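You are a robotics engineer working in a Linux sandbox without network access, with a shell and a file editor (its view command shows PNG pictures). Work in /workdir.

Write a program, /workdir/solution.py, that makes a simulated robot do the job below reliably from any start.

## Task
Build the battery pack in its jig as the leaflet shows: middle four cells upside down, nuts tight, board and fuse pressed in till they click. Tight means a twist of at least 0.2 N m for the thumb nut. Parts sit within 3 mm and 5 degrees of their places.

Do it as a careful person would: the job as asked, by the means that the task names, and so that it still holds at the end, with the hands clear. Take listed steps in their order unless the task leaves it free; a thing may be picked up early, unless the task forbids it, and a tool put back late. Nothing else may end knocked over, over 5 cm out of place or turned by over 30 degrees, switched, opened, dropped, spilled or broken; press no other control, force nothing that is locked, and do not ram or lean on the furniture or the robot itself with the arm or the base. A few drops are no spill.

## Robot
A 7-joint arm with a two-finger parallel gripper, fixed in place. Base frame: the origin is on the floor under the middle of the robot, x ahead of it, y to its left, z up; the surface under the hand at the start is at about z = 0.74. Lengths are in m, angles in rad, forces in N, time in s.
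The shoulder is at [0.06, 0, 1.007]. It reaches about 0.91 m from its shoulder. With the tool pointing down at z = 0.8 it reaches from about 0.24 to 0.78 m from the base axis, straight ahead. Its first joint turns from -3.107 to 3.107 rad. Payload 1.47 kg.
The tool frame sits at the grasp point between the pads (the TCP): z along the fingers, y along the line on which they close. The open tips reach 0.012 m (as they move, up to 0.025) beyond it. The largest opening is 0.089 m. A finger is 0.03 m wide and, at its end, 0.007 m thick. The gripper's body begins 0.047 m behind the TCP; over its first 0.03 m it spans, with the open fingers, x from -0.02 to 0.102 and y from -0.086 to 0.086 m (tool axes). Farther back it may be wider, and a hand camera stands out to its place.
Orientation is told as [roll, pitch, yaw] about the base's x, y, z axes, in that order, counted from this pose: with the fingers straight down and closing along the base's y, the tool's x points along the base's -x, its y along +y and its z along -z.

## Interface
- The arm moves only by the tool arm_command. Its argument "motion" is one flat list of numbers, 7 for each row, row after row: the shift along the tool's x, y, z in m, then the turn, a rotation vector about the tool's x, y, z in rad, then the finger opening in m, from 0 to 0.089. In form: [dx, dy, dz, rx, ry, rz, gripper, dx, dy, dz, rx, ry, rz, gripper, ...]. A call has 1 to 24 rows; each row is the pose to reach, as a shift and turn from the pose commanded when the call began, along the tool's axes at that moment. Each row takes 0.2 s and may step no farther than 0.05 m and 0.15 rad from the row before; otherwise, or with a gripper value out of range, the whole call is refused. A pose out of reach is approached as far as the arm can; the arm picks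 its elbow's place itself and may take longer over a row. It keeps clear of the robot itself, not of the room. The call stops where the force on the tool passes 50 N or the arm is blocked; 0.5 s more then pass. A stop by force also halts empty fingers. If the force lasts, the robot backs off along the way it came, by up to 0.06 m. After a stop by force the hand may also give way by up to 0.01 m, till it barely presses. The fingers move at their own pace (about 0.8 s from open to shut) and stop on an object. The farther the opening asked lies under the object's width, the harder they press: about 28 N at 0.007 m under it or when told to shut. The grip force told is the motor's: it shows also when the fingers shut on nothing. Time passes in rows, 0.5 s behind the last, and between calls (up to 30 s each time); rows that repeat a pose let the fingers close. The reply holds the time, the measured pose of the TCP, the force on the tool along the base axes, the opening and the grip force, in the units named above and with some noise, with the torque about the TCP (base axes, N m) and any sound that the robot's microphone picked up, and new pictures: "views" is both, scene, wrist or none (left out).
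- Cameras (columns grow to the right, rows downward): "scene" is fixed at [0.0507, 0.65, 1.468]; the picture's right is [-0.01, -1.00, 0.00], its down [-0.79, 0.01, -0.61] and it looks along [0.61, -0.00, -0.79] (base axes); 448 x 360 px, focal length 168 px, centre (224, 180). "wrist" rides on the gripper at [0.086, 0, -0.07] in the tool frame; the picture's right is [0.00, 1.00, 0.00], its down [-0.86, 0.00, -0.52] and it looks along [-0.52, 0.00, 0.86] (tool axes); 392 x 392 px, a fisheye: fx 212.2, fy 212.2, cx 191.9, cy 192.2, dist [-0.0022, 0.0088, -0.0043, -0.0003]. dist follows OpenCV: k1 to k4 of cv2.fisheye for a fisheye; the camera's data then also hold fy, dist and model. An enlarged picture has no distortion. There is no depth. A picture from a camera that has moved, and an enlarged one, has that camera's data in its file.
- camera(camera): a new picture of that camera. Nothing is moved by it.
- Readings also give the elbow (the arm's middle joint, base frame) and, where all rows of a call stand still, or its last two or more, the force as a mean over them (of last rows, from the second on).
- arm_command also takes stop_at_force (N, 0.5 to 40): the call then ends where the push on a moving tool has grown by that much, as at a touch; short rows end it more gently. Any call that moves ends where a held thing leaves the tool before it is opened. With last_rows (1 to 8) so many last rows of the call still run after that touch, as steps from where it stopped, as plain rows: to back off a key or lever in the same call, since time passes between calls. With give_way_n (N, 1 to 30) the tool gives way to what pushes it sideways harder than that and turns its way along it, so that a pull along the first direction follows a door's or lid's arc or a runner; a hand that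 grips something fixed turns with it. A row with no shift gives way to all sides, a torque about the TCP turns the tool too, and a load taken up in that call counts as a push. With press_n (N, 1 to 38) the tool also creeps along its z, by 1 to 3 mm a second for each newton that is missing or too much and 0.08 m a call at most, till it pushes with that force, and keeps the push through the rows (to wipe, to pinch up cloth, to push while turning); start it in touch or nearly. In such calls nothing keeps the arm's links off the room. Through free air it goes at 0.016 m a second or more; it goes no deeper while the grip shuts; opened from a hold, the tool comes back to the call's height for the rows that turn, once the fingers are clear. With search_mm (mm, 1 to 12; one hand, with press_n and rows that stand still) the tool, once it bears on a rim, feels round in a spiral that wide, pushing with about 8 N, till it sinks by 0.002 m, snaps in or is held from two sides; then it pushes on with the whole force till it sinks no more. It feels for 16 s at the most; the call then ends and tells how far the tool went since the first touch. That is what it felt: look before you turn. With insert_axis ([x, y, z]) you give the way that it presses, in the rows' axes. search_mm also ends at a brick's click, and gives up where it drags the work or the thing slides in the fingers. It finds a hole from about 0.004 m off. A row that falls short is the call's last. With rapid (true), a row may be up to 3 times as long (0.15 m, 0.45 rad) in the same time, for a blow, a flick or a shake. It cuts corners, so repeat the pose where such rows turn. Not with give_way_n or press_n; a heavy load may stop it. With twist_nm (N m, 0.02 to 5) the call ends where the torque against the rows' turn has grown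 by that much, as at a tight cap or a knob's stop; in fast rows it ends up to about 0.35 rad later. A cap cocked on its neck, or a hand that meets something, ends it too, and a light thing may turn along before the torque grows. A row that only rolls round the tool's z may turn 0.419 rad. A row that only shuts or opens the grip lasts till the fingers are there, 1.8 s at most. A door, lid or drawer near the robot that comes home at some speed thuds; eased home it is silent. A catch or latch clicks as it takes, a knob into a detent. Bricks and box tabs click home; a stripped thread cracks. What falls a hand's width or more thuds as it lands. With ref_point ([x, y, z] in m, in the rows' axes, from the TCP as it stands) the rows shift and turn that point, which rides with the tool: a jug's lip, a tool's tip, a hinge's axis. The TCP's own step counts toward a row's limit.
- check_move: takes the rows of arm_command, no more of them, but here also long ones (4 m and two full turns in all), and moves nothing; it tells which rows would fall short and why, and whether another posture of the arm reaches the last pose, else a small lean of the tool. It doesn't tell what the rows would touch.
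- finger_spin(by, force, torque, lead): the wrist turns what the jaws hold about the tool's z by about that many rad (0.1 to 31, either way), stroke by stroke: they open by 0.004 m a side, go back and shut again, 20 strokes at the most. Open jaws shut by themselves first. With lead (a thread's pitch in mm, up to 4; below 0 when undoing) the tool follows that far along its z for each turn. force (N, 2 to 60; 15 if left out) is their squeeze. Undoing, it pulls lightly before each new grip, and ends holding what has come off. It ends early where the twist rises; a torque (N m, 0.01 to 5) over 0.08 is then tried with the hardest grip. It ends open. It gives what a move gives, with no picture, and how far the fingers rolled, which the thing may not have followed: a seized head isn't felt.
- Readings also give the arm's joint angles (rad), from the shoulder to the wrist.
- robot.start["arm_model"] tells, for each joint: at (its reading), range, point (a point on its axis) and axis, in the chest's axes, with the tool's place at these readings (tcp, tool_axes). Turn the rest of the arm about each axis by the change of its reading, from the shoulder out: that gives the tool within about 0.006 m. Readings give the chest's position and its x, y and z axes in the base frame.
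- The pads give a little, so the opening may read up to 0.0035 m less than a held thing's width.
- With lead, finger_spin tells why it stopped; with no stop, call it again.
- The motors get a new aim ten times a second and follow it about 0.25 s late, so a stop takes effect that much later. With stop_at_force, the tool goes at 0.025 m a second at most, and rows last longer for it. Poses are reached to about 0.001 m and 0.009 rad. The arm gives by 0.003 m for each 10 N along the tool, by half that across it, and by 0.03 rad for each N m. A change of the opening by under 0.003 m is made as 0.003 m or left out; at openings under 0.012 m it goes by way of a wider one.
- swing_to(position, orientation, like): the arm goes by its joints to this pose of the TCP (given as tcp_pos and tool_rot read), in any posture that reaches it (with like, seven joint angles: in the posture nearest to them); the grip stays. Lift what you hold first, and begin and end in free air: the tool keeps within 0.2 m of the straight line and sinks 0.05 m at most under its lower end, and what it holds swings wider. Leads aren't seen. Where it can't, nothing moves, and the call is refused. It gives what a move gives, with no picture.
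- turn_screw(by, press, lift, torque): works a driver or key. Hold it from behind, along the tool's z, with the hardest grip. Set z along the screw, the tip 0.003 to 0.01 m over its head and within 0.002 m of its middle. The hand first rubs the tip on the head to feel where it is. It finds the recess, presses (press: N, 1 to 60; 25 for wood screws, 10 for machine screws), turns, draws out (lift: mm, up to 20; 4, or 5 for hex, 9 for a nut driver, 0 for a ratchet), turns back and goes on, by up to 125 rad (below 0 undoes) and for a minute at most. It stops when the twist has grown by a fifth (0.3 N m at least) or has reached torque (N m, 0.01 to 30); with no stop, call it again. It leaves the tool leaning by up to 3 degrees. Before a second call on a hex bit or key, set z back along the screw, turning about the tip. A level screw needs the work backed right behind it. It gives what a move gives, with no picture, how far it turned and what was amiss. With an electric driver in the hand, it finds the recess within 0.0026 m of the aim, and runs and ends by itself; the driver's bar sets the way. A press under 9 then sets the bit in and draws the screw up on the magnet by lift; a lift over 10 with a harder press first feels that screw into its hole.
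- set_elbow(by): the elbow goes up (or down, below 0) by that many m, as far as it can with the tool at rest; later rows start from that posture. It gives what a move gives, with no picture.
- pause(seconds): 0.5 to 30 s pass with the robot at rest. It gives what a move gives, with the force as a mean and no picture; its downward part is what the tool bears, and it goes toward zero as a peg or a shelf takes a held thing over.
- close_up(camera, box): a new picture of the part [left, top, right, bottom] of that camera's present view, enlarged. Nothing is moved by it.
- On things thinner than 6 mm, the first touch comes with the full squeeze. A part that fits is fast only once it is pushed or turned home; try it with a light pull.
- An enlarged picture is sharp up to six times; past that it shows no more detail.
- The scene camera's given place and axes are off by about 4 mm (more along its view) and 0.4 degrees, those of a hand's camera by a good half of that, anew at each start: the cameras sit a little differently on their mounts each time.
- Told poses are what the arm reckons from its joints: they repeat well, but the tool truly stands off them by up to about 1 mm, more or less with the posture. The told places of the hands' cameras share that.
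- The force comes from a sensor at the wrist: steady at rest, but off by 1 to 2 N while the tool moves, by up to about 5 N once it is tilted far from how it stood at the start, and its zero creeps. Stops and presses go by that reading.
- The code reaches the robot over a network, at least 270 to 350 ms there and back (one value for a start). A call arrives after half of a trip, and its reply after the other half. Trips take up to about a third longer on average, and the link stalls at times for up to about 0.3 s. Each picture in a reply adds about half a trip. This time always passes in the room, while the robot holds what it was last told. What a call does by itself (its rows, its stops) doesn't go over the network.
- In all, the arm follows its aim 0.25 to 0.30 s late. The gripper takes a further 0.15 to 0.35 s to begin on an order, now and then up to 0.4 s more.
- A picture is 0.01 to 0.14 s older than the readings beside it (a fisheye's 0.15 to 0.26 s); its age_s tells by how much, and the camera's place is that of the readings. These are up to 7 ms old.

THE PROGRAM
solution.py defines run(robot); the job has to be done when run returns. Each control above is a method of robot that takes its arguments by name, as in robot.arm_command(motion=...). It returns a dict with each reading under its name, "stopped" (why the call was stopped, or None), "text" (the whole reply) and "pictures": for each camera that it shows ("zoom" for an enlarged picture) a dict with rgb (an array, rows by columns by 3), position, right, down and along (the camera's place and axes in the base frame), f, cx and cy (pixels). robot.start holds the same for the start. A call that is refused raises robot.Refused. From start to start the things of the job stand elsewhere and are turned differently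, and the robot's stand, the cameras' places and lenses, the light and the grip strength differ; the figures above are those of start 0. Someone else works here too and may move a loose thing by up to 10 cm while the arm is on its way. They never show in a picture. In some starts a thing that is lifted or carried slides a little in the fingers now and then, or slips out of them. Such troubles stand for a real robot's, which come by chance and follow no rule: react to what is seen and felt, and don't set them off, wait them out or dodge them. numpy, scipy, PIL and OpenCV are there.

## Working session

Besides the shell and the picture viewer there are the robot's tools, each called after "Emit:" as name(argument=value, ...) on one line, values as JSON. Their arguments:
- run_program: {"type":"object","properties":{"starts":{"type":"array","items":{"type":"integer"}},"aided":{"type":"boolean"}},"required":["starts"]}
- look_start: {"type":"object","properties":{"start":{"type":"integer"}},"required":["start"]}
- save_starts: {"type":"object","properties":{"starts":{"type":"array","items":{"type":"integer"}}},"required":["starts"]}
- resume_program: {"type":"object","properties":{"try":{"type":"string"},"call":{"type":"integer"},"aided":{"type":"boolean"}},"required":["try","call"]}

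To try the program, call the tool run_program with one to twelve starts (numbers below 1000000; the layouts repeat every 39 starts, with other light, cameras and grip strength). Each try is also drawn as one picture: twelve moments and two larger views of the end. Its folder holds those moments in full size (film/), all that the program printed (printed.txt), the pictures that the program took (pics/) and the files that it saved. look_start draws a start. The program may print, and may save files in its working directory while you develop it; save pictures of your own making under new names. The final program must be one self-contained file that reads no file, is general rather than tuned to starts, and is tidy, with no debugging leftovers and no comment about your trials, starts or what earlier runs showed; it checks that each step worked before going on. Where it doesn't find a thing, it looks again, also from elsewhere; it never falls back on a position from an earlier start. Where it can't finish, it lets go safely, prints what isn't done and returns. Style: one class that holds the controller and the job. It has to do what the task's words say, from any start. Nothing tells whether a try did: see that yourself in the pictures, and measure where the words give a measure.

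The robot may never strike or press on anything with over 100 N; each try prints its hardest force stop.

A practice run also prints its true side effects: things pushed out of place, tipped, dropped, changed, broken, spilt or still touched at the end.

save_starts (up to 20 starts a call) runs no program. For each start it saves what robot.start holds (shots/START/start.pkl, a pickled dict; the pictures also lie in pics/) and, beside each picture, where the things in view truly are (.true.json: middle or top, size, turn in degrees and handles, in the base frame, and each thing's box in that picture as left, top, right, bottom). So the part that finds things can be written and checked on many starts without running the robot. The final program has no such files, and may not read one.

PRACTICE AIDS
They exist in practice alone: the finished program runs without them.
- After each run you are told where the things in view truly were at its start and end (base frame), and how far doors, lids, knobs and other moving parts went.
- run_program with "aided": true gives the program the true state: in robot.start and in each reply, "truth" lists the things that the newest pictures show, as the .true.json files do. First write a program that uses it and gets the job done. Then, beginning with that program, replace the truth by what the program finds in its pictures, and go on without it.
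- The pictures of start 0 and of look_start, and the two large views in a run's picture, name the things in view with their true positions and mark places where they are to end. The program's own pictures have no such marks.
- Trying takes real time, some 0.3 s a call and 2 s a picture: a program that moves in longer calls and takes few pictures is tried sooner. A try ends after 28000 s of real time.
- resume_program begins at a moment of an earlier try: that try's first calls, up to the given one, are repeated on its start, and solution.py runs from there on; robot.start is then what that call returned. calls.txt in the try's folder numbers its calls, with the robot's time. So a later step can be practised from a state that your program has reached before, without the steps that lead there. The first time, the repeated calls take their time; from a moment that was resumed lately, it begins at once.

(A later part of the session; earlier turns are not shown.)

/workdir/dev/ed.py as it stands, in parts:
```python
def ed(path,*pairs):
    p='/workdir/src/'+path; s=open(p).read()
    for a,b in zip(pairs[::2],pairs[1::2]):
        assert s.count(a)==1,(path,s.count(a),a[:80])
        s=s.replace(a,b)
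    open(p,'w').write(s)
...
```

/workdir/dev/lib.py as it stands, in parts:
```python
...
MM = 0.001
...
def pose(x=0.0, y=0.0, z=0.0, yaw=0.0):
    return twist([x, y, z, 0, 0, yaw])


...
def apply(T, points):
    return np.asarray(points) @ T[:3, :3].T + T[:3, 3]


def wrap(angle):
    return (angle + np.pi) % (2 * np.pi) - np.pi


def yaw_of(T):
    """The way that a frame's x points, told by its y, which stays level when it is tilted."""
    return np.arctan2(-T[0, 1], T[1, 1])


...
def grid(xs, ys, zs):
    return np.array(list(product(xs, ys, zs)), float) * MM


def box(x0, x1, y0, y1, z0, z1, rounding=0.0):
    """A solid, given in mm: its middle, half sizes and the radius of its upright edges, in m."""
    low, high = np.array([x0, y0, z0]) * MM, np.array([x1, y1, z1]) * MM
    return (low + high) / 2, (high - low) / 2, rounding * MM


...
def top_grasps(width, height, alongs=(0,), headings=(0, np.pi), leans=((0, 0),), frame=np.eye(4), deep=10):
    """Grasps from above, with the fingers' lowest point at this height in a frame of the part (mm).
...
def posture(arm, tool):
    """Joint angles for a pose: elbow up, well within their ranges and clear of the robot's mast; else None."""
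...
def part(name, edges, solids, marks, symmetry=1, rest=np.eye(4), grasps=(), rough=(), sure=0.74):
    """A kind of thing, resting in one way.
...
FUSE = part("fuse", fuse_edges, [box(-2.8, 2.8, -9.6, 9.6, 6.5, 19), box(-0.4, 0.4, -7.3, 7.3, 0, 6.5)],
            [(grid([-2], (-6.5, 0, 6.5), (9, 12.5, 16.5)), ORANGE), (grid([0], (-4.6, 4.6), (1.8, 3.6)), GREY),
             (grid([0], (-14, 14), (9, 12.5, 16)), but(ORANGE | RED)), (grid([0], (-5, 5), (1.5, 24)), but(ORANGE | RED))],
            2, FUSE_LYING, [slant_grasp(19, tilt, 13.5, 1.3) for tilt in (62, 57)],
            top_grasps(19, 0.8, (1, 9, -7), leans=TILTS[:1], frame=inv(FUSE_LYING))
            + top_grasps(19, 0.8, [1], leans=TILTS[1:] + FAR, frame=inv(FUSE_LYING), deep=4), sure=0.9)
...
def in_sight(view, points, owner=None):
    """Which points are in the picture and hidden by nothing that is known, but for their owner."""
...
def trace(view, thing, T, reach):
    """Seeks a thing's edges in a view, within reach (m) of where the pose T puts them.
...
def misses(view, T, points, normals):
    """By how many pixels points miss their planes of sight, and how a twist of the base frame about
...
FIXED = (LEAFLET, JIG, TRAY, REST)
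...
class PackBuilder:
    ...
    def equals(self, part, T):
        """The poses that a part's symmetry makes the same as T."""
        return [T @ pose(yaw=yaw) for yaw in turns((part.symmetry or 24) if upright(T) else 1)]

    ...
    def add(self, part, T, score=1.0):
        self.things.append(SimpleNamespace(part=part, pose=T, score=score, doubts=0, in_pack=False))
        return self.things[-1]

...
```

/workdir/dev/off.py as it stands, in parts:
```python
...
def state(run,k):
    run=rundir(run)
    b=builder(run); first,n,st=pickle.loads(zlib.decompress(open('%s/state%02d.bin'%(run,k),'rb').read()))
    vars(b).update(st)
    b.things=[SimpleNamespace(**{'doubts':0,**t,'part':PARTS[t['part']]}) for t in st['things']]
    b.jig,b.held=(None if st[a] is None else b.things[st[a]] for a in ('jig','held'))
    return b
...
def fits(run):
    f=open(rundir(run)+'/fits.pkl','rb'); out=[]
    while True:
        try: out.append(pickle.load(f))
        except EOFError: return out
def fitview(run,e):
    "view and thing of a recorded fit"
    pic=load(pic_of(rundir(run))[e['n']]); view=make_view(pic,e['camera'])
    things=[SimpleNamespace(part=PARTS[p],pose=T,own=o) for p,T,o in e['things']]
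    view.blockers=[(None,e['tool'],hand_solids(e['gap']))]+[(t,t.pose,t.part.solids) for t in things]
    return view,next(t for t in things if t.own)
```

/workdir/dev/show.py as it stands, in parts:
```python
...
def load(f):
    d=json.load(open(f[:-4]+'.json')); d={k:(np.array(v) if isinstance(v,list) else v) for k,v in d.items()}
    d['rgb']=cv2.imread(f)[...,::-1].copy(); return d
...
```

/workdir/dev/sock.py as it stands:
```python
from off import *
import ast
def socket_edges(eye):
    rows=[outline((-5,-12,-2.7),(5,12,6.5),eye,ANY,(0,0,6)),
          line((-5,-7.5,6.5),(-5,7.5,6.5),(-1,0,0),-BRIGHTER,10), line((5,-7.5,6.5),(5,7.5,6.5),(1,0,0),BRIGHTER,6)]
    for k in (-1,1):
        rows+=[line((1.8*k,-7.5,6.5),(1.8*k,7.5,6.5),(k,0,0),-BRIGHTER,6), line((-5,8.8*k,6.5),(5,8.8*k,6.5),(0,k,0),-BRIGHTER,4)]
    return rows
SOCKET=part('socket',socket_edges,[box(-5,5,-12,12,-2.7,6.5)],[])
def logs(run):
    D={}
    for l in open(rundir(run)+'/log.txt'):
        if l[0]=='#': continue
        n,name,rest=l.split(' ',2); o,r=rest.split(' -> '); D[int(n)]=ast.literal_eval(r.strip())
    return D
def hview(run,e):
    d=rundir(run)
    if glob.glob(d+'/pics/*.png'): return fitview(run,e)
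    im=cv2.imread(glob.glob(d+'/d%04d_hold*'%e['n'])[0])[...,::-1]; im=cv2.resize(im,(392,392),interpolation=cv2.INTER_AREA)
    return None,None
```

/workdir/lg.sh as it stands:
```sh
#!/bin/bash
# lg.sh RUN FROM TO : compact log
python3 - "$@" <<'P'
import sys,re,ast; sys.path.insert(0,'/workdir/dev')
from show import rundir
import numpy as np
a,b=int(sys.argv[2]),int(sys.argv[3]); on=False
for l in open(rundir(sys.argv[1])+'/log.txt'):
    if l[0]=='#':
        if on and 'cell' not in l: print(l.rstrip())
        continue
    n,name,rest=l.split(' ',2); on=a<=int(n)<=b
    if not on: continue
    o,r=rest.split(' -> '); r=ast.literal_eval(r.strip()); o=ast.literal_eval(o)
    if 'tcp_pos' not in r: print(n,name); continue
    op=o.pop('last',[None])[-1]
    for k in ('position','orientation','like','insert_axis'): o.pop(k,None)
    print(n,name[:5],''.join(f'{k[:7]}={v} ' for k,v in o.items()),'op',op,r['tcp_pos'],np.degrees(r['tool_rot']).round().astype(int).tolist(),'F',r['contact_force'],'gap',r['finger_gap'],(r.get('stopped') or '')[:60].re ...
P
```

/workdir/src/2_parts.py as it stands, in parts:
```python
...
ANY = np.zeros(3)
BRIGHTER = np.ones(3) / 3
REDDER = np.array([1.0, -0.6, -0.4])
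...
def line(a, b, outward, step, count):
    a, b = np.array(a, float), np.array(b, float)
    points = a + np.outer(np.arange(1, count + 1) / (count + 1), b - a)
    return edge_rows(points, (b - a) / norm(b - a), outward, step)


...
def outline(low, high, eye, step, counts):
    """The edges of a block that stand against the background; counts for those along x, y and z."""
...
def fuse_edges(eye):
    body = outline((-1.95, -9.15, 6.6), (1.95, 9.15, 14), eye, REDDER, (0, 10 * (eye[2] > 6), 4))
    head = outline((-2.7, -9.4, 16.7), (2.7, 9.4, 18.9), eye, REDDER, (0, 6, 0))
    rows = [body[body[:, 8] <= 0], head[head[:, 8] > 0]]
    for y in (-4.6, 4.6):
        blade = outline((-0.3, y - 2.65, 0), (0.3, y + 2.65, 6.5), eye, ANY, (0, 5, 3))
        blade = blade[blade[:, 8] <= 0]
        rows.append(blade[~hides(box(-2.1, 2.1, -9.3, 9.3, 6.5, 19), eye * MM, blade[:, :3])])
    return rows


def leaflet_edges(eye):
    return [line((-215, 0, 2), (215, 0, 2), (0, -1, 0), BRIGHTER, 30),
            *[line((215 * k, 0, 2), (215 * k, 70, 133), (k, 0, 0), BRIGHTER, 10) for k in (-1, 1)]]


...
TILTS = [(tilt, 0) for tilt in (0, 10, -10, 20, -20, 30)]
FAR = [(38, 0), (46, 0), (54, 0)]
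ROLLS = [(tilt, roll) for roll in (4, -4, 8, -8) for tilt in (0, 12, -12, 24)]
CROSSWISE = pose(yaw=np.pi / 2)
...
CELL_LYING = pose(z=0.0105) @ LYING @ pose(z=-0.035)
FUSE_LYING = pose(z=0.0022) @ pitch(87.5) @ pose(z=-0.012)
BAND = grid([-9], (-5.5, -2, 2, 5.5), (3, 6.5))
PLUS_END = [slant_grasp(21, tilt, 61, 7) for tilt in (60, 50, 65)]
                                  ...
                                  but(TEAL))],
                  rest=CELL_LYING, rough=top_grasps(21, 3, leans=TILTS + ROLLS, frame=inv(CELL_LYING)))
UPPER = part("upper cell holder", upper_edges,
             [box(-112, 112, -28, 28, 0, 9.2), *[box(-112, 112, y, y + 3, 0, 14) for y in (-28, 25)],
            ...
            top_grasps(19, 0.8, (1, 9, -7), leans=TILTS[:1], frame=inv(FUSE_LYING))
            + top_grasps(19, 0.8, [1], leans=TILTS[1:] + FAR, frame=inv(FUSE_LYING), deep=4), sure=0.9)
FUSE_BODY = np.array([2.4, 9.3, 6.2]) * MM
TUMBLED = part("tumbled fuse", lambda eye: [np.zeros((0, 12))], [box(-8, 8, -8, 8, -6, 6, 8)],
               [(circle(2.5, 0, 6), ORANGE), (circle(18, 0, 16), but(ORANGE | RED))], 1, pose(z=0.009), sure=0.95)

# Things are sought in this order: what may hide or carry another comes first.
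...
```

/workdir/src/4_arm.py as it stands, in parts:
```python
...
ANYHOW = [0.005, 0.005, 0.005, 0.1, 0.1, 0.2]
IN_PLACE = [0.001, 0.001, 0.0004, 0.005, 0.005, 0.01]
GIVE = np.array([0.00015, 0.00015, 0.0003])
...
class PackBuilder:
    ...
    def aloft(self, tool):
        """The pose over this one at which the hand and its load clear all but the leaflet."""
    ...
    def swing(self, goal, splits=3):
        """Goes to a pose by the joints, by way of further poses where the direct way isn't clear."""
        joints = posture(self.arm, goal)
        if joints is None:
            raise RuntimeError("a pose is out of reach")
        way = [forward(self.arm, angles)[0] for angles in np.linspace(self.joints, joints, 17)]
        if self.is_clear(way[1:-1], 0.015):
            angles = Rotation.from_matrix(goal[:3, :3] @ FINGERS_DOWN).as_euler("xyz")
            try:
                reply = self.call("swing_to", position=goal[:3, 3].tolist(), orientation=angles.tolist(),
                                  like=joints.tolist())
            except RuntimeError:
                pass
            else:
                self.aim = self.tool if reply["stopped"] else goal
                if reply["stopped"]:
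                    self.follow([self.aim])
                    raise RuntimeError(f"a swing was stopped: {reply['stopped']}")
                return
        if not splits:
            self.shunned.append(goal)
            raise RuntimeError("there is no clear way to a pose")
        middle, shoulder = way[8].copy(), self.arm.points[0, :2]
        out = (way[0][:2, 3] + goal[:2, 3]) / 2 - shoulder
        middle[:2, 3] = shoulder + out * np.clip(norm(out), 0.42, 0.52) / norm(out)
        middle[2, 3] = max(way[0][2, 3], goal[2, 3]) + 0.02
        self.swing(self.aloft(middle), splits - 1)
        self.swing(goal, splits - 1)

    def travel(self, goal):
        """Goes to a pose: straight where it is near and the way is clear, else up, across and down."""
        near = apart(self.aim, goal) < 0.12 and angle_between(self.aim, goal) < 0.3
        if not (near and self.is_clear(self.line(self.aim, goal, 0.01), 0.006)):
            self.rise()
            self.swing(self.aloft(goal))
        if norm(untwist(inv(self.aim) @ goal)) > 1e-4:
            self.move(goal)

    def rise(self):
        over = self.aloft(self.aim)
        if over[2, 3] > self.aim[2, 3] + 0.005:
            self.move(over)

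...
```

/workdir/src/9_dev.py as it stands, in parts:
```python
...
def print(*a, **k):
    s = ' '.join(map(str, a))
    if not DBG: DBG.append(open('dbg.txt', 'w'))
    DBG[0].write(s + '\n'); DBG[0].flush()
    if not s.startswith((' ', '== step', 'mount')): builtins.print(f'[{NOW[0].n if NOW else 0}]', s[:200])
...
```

```bash
cd /workdir; cat > dev/t.py <<'P'
from sock import *
import collections
D=collections.defaultdict(list)
for run,ns in [('20.2',[79,81]),('20.9',[85,87]),('19.9',[86,88]),('19.2',[89,93]),('19.0',None),('19.12',None)]:
    for e in fits(run):
        if e['part']!='fuse' or e['tag']!='hold' or (ns and e['n'] not in ns) or e['T'][2,2]<0.9: continue
        view,fuse=fitview(run,e); T=e['T']; eye=apply(inv(T),view.camera[:3,3])
        rows=np.vstack(FUSE.edges(eye/MM)); rows=rows[in_sight(view,apply(T,rows[:,:3]),fuse)]
        local,normals,found=trace(view,fuse,T,0.0005); miss,pts,nrm=misses(view,T,local,normals)
        out=rows[:,6:9]@T[:3,:3].T; s=np.sign((nrm*out).sum(1)); d=-miss*s/norm(nrm,axis=1)*1000
        G=collections.defaultdict(list)
        for r,x,f in zip(rows,d,found):
            if f: G[('v',round(abs(r[1])*1000,2)) if abs(r[5])>0.5 else ('h',round(r[2]*1000,1))].append(x)
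        print(run,e['n'],{k:round(float(np.median(v)),3) for k,v in sorted(G.items())}, 'y mean')
        for k,v in G.items(): D[k].append(np.mean(np.clip(v,-.3,.3)))
print({k:(round(float(np.mean(v)),3),round(float(np.std(v)),3)) for k,v in D.items()})
P
cd dev; python3 t.py; cd ..; python3 - <<'P'
import json,glob,numpy as np
for s in range(20):
    for f in sorted(glob.glob(f'shots/{s}/pics/*.true.json')):
        d=json.load(open(f)); d=d['things'] if isinstance(d,dict) else d
        x=[t for t in d if 'lower cell' in t['name']]
        if x:
            c=np.array(x[0]['centre']); print(s,c[:2],'r',np.hypot(c[0]-.06,c[1]).round(3),'az',np.degrees(np.arctan2(c[1],c[0]-.06)).round(),{k:v for k,v in x[0].items() if 'turn' in k}); break
P
```

```text
20.2 79 {('h', np.float64(0.0)): 0.038, ('h', np.float64(6.6)): 0.001, ('h', np.float64(18.9)): 0.21, ('v', np.float64(1.95)): -0.03, ('v', np.float64(7.25)): 0.006, ('v', np.float64(9.15)): 0.008} y mean
20.2 81 {('h', np.float64(0.0)): 0.056, ('h', np.float64(6.6)): 0.003, ('h', np.float64(18.9)): 0.148, ('v', np.float64(1.95)): -0.051, ('v', np.float64(7.25)): -0.012, ('v', np.float64(9.15)): 0.035} y mean
20.9 85 {('h', np.float64(0.0)): 0.081, ('h', np.float64(6.6)): -0.119, ('h', np.float64(18.9)): 0.17, ('v', np.float64(1.95)): -0.035, ('v', np.float64(7.25)): 0.003, ('v', np.float64(9.15)): -0.078} y mean
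20.9 87 {('h', np.float64(0.0)): 0.113, ('h', np.float64(6.6)): -0.075, ('h', np.float64(18.9)): 0.113, ('v', np.float64(1.95)): -0.023, ('v', np.float64(7.25)): 0.002, ('v', np.float64(9.15)): -0.011} y mean
19.9 86 {('h', np.float64(0.0)): 0.242, ('h', np.float64(6.6)): 0.007, ('h', np.float64(18.9)): 0.027, ('v', np.float64(1.95)): -0.037, ('v', np.float64(7.25)): -0.037, ('v', np.float64(9.15)): -0.088} y mean
19.9 88 {('h', np.float64(0.0)): 0.015, ('h', np.float64(6.6)): 0.021, ('h', np.float64(18.9)): 0.043, ('v', np.float64(1.95)): -0.023, ('v', np.float64(7.25)): -0.047, ('v', np.float64(9.15)): -0.115} y mean
19.2 89 {('h', np.float64(0.0)): 0.027, ('h', np.float64(6.6)): -0.069, ('h', np.float64(18.9)): 0.13, ('v', np.float64(1.95)): -0.035, ('v', np.float64(7.25)): 0.036, ('v', np.float64(9.15)): 0.03} y mean
19.2 93 {('h', np.float64(0.0)): 0.052, ('h', np.float64(6.6)): -0.032, ('h', np.float64(18.9)): 0.068, ('v', np.float64(1.95)): -0.044, ('v', np.float64(7.25)): -0.01, ('v', np.float64(9.15)): 0.043} y mean
{('h', np.float64(6.6)): (-0.041, 0.044), ('v', np.float64(9.15)): (-0.034, 0.064), ('h', np.float64(18.9)): (0.113, 0.058), ('h', np.float64(0.0)): (0.067, 0.046), ('v', np.float64(7.25)): (0.002, 0.03), ('v', np.float64(1.95)): (-0.027, 0.017)}
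15 [0.467 0.382] r 0.558 az 43.0 {}
```

```bash
cd /workdir; cat > dev/t.py <<'P'
from off import *
seen=set()
for d in sorted(glob.glob('/workdir/runs/0*'),reverse=True):
    s=int(d.split('start')[-1]); run='%d.%d'%(int(d.split('/')[-1][:3]),s)
    if s in seen or not glob.glob(d+'/state01.bin') or not glob.glob('/workdir/shots/%d/start.pkl'%s): continue
    try: b=state(run,1)
    except Exception as e: continue
    seen.add(s); J=b.jig.pose; out=J[:2,3]-b.arm.points[0,:2]; az=np.arctan2(out[1],out[0])
    res=[]
    for g in FUSE.grasps:
        for T in b.equals(FUSE,J@pose(0.0285,0,0.0916)):
            tool=T@g.tool
            if tool[:3,0]@J[:3,0]>0:
                q=posture(b.arm,tool); res.append(None if q is None else q.round(2).tolist())
    print(s,'r %.3f az %.0f yaw-az %.0f'%(norm(out),np.degrees(az),np.degrees(wrap(yaw_of(J)-az))),res[0],res[1] is not None)
P
cd dev; python3 t.py; cd ..; sed -n '1,40p' runs/018_start10/log.txt | grep -E '^#|swing' | grep -v -E 'cell|tumbled' | cut -c1-150
```

```text
9 r 0.508 az 43 yaw-az -88 [0.43, 0.37, 0.04, 1.88, 0.5, 1.11, 0.97] True
2 r 0.515 az 54 yaw-az -99 [0.62, 0.29, 0.04, 2.0, 0.57, 0.99, 1.1] True
12 r 0.558 az 43 yaw-az -88 [0.44, 0.51, 0.06, 1.67, 0.48, 1.16, 1.04] True
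0 r 0.509 az 49 yaw-az -94 [0.52, 0.33, 0.04, 1.95, 0.54, 1.05, 1.03] True
8 r 0.508 az 49 yaw-az -94 [0.52, 0.32, 0.04, 1.96, 0.54, 1.05, 1.03] True
7 r 0.514 az 54 yaw-az -99 [0.62, 0.3, 0.04, 2.0, 0.57, 0.99, 1.1] True
6 r 0.508 az 43 yaw-az -88 [0.43, 0.36, 0.04, 1.89, 0.5, 1.11, 0.98] True
3 r 0.558 az 43 yaw-az -88 [0.44, 0.51, 0.05, 1.67, 0.48, 1.16, 1.04] True
13 r 0.558 az 48 yaw-az -93 [0.53, 0.47, 0.06, 1.74, 0.51, 1.1, 1.09] True
10 r 0.608 az 43 yaw-az -88 [0.46, 0.68, 0.06, 1.4, 0.46, 1.24, 1.11] True
1 r 0.508 az 43 yaw-az -88 [0.43, 0.37, 0.04, 1.89, 0.5, 1.11, 0.97] True
5 r 0.508 az 49 yaw-az -94 [0.52, 0.32, 0.04, 1.96, 0.54, 1.05, 1.03] True
4 r 0.611 az 39 yaw-az -84 [0.39, 0.74, 0.06, 1.29, 0.43, 1.31, 1.07] True
15 r 0.558 az 43 yaw-az -88 [0.44, 0.52, 0.06, 1.67, 0.48, 1.16, 1.04] True
11 r 0.579 az -21 yaw-az -69 [-0.64, 0.77, 0.05, 1.22, 0.37, 1.44, 0.88] True
19 r 0.593 az -6 yaw-az -84 [-0.4, 0.67, 0.06, 1.41, 0.44, 1.27, 1.05] True
# new jig 1.00 [0.5   0.417 0.748] -45
# new clamp lid 0.80 [0.696 0.189 0.758] -46
# new circuit board 0.92 [0.698 0.344 0.74 ] -126
# new long copper strip 1.00 [0.378 0.363 0.74 ] 129
# new short copper strip 1.00 [0.503 0.555 0.74 ] 12
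# new thumb nut 1.00 [0.326 0.434 0.74 ] -0
1 swing_to {'position': [0.38, 0.303, 1.05], 'orientation': [0.0, 0.454, -2.383], 'like': [0.758, -0.461, 0.0, 2.41, -0.0, 0.739, 0.0]} -> {'t': 4.9, 
# new tray 0.90 [0.281 0.602 0.74 ] 143
# new thumb nut 1.00 [0.23  0.432 0.74 ] -0
3 swing_to {'position': [0.464, 0.175, 1.05], 'orientation': [0.0, 0.454, -2.734], 'like': [0.408, -0.461, 0.0, 2.41, -0.0, 0.739, 0.0]} -> {'t': 8.8,
# new thumb nut 0.80 [0.758 0.5   0.74 ] -0
5 swing_to {'position': [0.258, 0.393, 1.05], 'orientation': [0.0, 0.454, -2.037], 'like': [1.105, -0.461, 0.0, 2.41, -0.0, 0.739, 0.0]} -> {'t': 12.6
```

```bash
cd /workdir; for d in runs/018_start* runs/01[5-7]_start*; do echo -n "$d: "; grep -n -B1 'new leaflet' $d/log.txt | cut -c1-60 | tr '\n' ' '; echo; done; cat > dev/t.py <<'P'
from off import *
for k in (1,13,21):
    b=state('18.10',k); print([(t.part.name,t.pose[:3,3],round(t.score,2)) for t in b.things if t.part in FIXED])
P
cd dev; python3 t.py; ls ../shots/10/pics; grep -i leaflet ../runs/018_start10/printed.txt | head -3
```

```text
runs/018_start1: 14-2 camera {'camera': 'wrist'} -> {'taken': ''} 15:# new leaflet 1.00 [0.637 0.378 0.74 ] -53 
runs/018_start10: 92-34 camera {'camera': 'wrist'} -> {'taken': ''} 93:# new leaflet 1.00 [0.67  0.514 0.74 ] -51 
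runs/018_start12: 25-4 camera {'camera': 'wrist'} -> {'taken': ''} 26:# new leaflet 1.00 [0.506 0.556 0.74 ] -49 
runs/018_start13: 8-2 camera {'camera': 'wrist'} -> {'taken': ''} 9:# new leaflet 1.00 [0.489 0.581 0.74 ] -41 
runs/018_start2: 28-4 camera {'camera': 'wrist'} -> {'taken': ''} 29:# new leaflet 1.00 [0.493 0.526 0.74 ] -40 
runs/018_start3: 35-6 camera {'camera': 'wrist'} -> {'taken': ''} 36:# new leaflet 0.74 [0.649 0.444 0.74 ] -43 
runs/018_start6: 31-4 camera {'camera': 'wrist'} -> {'taken': ''} 32:# new leaflet 1.00 [0.537 0.523 0.74 ] -30 
runs/018_start7: 10-2 camera {'camera': 'wrist'} -> {'taken': ''} 11:# new leaflet 1.00 [0.489 0.543 0.74 ] -33 
runs/018_start8: 1:# new leaflet 1.00 [0.529 0.511 0.74 ] -56 
runs/018_start9: 41-6 camera {'camera': 'wrist'} -> {'taken': ''} 42:# new leaflet 1.00 [0.617 0.408 0.74 ] -41 
runs/015_start15: 9-2 camera {'camera': 'wrist'} -> {'taken': ''} 10:# new leaflet 1.00 [0.538 0.526 0.74 ] -58 
runs/015_start19: 17-2 camera {'camera': 'wrist'} -> {'taken': ''} 18:# new leaflet 0.91 [ 0.8   -0.069  0.74 ] -90 
runs/015_start3: 32-6 camera {'camera': 'wrist'} -> {'taken': ''} 33:# new leaflet 0.74 [0.649 0.444 0.74 ] -44 
runs/015_start5: 17-2 camera {'camera': 'wrist'} -> {'taken': ''} 18:# new leaflet 0.74 [0.55  0.511 0.74 ] -47 
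runs/015_start6: 31-4 camera {'camera': 'wrist'} -> {'taken': ''} 32:# new leaflet 1.00 [0.537 0.523 0.74 ] -30 
runs/015_start7: 10-2 camera {'camera': 'wrist'} -> {'taken': ''} 11:# new leaflet 1.00 [0.489 0.542 0.74 ] -33 
runs/016_start0: 31-4 camera {'camera': 'wrist'} -> {'taken': ''} 32:# new leaflet 1.00 [0.513 0.512 0.74 ] -49 
runs/016_start11: 26-4 camera {'camera': 'wrist'} -> {'taken': ''} 27:# new leaflet 1.00 [ 0.797 -0.232  0.74 ] -104 
runs/016_start15: 8-2 camera {'camera': 'wrist'} -> {'taken': ''} 9:# new leaflet 1.00 [0.55  0.516 0.74 ] -57 
runs/016_start4: 30-4 camera {'camera': 'wrist'} -> {'taken': ''} 31:# new leaflet 1.00 [0.65  0.407 0.74 ] -56 
runs/016_start5: 17-2 camera {'camera': 'wrist'} -> {'taken': ''} 18:# new leaflet 0.74 [0.55  0.511 0.74 ] -47 
runs/016_start7: 10-2 camera {'camera': 'wrist'} -> {'taken': ''} 11:# new leaflet 1.00 [0.489 0.542 0.74 ] -33 
runs/017_start0: 
[('jig', array([0.502, 0.417, 0.749]), np.float64(0.83)), ('tray', array([0.28 , 0.602, 0.74 ]), np.float64(1.0)), ('lid rest', array([0.697, 0.19 , 0.758]), 1.0), ('leaflet', array([0.67 , 0.514, 0.74 ]), np.float64(1.0))]
[('jig', array([0.502, 0.417, 0.749]), np.float64(0.83)), ('tray', array([0.28 , 0.598, 0.74 ]), np.float64(1.0)), ('lid rest', array([0.697, 0.19 , 0.758]), 1.0), ('leaflet', array([0.67 , 0.514, 0.74 ]), np.float64(1.0))]
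[('jig', array([0.502, 0.417, 0.749]), np.float64(0.83)), ('tray', array([0.28 , 0.598, 0.74 ]), np.float64(1.0)), ('lid rest', array([0.696, 0.189, 0.758]), 1.0), ('leaflet', array([0.67 , 0.514, 0.74 ]), np.float64(1.0))]
000_scene.json
000_scene.png
000_scene.true.json
000_wrist.json
000_wrist.png
000_wrist.true.json
```

```bash
cd /workdir; sed -n '/step 13/,/step 14/p' runs/018_start6/dbg.txt | cut -c1-220; awk 'NR>=385 && NR<=428' runs/018_start6/log.txt | grep -v '^#' | head -1 | cut -c1-5; N=$(awk 'NR==426{print p} !/^#/{p=$1}' runs/018_start6/log.txt); ./lg.sh 18.6 $((N-28)) $N | cut -c1-150
```

```text
== step 13 upper cell holder call 331 t 615.3 cpu 41
   tumbled 345 [[0.403, -0.712, 0.575, 0.617], [0.903, 0.41, -0.125, -0.048], [-0.147, 0.57, 0.808, 0.752]] 0.00032344248409369575
  [358] hold tumbled fuse share 0.00 change [ 0.  0. -0.] [ 0. -0. -0.] at [0.4598 0.1006 0.809 ]
   insert upper cell holder drop 0.0 probe 0 0 short 0.0001
  [389] sits upper cell holder share 0.98 change [0.1 0.1 0.2] [-0. -0.  0.] at [0.4312 0.3465 0.8203] | vs upper cell h [ 0.2 -0.5  1.3] tilt 0
== step 14 long strip call 389 t 718.6 cpu 50
325 c
337 close_up
338 arm_c rows=2  op 0.089 [0.6062, -0.0566, 0.8905] [0, 15, -150] F [0.0, -0.4, -0.3] gap 0.0889  
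339 swing  op None [0.605, -0.057, 0.8872] [0, 0, 30] F [0.3, -0.2, 0.2] gap 0.0889  
340 arm_c rows=2  op 0.089 [0.6054, -0.0566, 0.8437] [0, 0, 30] F [0.3, -0.2, 0.4] gap 0.0889  
341 close_up
342 arm_c rows=2  op 0.089 [0.6047, -0.0568, 0.8874] [0, 0, 30] F [0.3, 0.0, 0.0] gap 0.0889  
343 swing  op None [0.6104, -0.0398, 0.8871] [0, 0, -60] F [0.3, -0.1, -0.2] gap 0.0889  
344 arm_c rows=2  op 0.089 [0.6105, -0.039, 0.8434] [0, 0, -60] F [0.8, -0.4, 0.3] gap 0.0889  
345 close_up
346 arm_c rows=2  op 0.089 [0.6102, -0.0392, 0.8871] [0, 0, -60] F [0.2, -0.1, -0.2] gap 0.0889  
347 swing  op None [0.6116, -0.0454, 0.8911] [0, 20, -24] F [0.1, -0.1, 0.0] gap 0.0889  
348 arm_c rows=2  op 0.089 [0.6109, -0.0456, 0.8391] [0, 20, -24] F [0.5, 0.2, 0.5] gap 0.0889  
349 arm_c rows=5  op 0.012 [0.611, -0.0452, 0.8079] [0, 20, -24] F [0.3, 0.0, 0.1] gap 0.012  
350 arm_c stop_at=6 rows=11  op 0.012 [0.6115, -0.0453, 0.7789] [0, 20, -24] F [0.1, 0.2, 0.1] gap 0.012  
351 arm_c rows=1  op 0.0 [0.6115, -0.0453, 0.7788] [0, 20, -24] F [0.3, 0.2, 0.0] gap 0.0044  
352 arm_c rows=4  op 0.0 [0.6112, -0.0449, 0.8033] [0, 20, -24] F [0.0, 0.2, 0.0] gap 0.0044  
353 arm_c rows=4  op 0.0 [0.6111, -0.0452, 0.9076] [0, 20, -24] F [0.2, 0.2, 0.1] gap 0.0044  
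354 arm_c rows=1  op 0.0 [0.6109, -0.0452, 0.916] [0, 20, -24] F [0.2, -0.1, -0.3] gap 0.0044  
355 swing  op None [0.4598, 0.1164, 0.9073] [-35, 16, -36] F [0.4, -0.4, -0.3] gap 0.0044  
356 arm_c rows=3  op 0.0 [0.4608, 0.1165, 0.8358] [-36, 16, -36] F [0.2, 0.0, 0.4] gap 0.0044  
357 camera
358 close_up
359 arm_c rows=1  op 0.0 [0.4609, 0.116, 0.8062] [-36, 16, -35] F [0.6, 0.0, -0.1] gap 0.0044  
360 arm_c stop_at=3 rows=17  op 0.0 [0.4605, 0.1158, 0.7736] [-36, 16, -36] F [0.3, 0.0, 0.5] gap 0.0044 STOP 17: changed by as much  
361 arm_c rows=1  op 0.015 [0.4605, 0.1158, 0.7736] [-36, 16, -36] F [0.5, 0.1, 0.3] gap 0.0148  
362 arm_c rows=2  op 0.015 [0.4641, 0.1247, 0.788] [-36, 16, -36] F [0.5, 0.1, -0.1] gap 0.0148  
363 arm_c rows=1  op 0.05 [0.4643, 0.1247, 0.7869] [-36, 16, -36] F [0.5, 0.2, 0.0] gap 0.0499  
364 arm_c rows=2  op 0.05 [0.4641, 0.1243, 0.8478] [-36, 16, -36] F [0.5, -0.2, -0.3] gap 0.0499  
365 camera
# new tumbled fuse 1.00 [0.455 0.099 0.749] 1
# new tumbled fuse 1.00 [0.459 0.092 0.749] 97
```

```bash
cd /workdir; cp -r src dev/src_ctx7; cat dev/ed.py; cat > dev/e.py <<'P'
from ed import *
ed('2_parts.py',
'''    body = outline((-1.95, -9.15, 6.6), (1.95, 9.15, 14), eye, REDDER, (0, 10 * (eye[2] > 6), 4))
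    head = outline((-2.7, -9.4, 16.7), (2.7, 9.4, 18.9), eye, REDDER, (0, 6, 0))''',
'''    body = outline((-1.95, -9.15, 6.7), (1.95, 9.15, 14), eye, REDDER, (0, 10 * (eye[2] > 6), 4))
    head = outline((-2.7, -9.4, 16.7), (2.7, 9.4, 19.08), eye, REDDER, (0, 6, 0))''',
'''def leaflet_edges(eye):''',
'''def socket_edges(eye):
    near = np.sign(eye[0])
    rows = [outline((-5, -12, -2.7), (5, 12, 6.5), eye, ANY, (0, 0, 6))]
    for k in (-1, 1):
        rows += [line((5 * k, -7.5, 6.5), (5 * k, 7.5, 6.5), (k, 0, 0), BRIGHTER * k * near, 8),
                 line((1.8 * k, -7.5, 6.5), (1.8 * k, 7.5, 6.5), (k, 0, 0), -BRIGHTER, 6),
                 line((-5, 8.8 * k, 6.5), (5, 8.8 * k, 6.5), (0, k, 0), -BRIGHTER, 4)]
    return rows


def leaflet_edges(eye):''',
'''rough=top_grasps(21, 3, leans=TILTS + ROLLS, frame=inv(CELL_LYING)))''',
'''rough=top_grasps(21, 3, leans=TILTS + ROLLS, frame=inv(CELL_LYING))
                  + top_grasps(70, 3, (0, 8, -8), leans=TILTS, frame=inv(CELL_LYING) @ CROSSWISE))''',
'''frame=inv(FUSE_LYING), deep=4), sure=0.9)
''','''frame=inv(FUSE_LYING), deep=4)
            + top_grasps(19, 0.5, (0, 7, -7, 11, -11), leans=TILTS[:1], frame=FUSE_ENDS)
            + top_grasps(19, 0.5, (0, 4, -4), leans=TILTS[1:] + FAR, frame=FUSE_ENDS, deep=2), sure=0.9)
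SOCKET = part("fuse socket", socket_edges, [box(-5, 5, -12, 12, -2.7, 6.5)], [])
''',
'''BAND = grid(''','''FUSE_ENDS = inv(FUSE_LYING) @ pose(-0.0025) @ CROSSWISE
BAND = grid(''')

ed('4_arm.py',
'''IN_PLACE = [''','''LEANING = [0.003, 0.003, 0.0004, 0.04, 0.04, 0.01]
IN_PLACE = [''',
'''        if joints is None:
            raise RuntimeError("a pose is out of reach")
''','''        if joints is None:
            raise RuntimeError("a pose is out of reach")
''',
'''        if not splits:
            self.shunned.append(goal)
''','''        if not splits:
''',
'''            self.rise()
            self.swing(self.aloft(goal))
''','''            self.rise()
            try:
                self.swing(self.aloft(goal))
            except RuntimeError:
                self.shunned.append(goal)
                raise
''')
P
grep -n shunned src/*.py
```

```text
def ed(path,*pairs):
    p='/workdir/src/'+path; s=open(p).read()
    for a,b in zip(pairs[::2],pairs[1::2]):
        assert s.count(a)==1,(path,s.count(a),a[:80])
        s=s.replace(a,b)
    open(p,'w').write(s)
def rep(path,start,end,new):
    "replace from start up to (not including) end"
    p='/workdir/src/'+path; s=open(p).read()
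    assert s.count(start)==1,(path,s.count(start),start)
    a=s.index(start); b=s.index(end,a+1) if end else len(s)
    open(p,'w').write(s[:a]+new+s[b:])
src/4_arm.py:30:        self.things, self.shunned, self.avoided = [], [], []
src/4_arm.py:86:            self.shunned.append(goal)
src/4_arm.py:153:            self.shunned.append(goal)
src/4_arm.py:210:        if any(apart(tool, bad) < 0.02 and angle_between(tool, bad) < 0.1 for bad in self.shunned):
src/6_job.py:53:            self.shunned.append(tool)
src/6_job.py:149:            self.shunned.append(tool)
```

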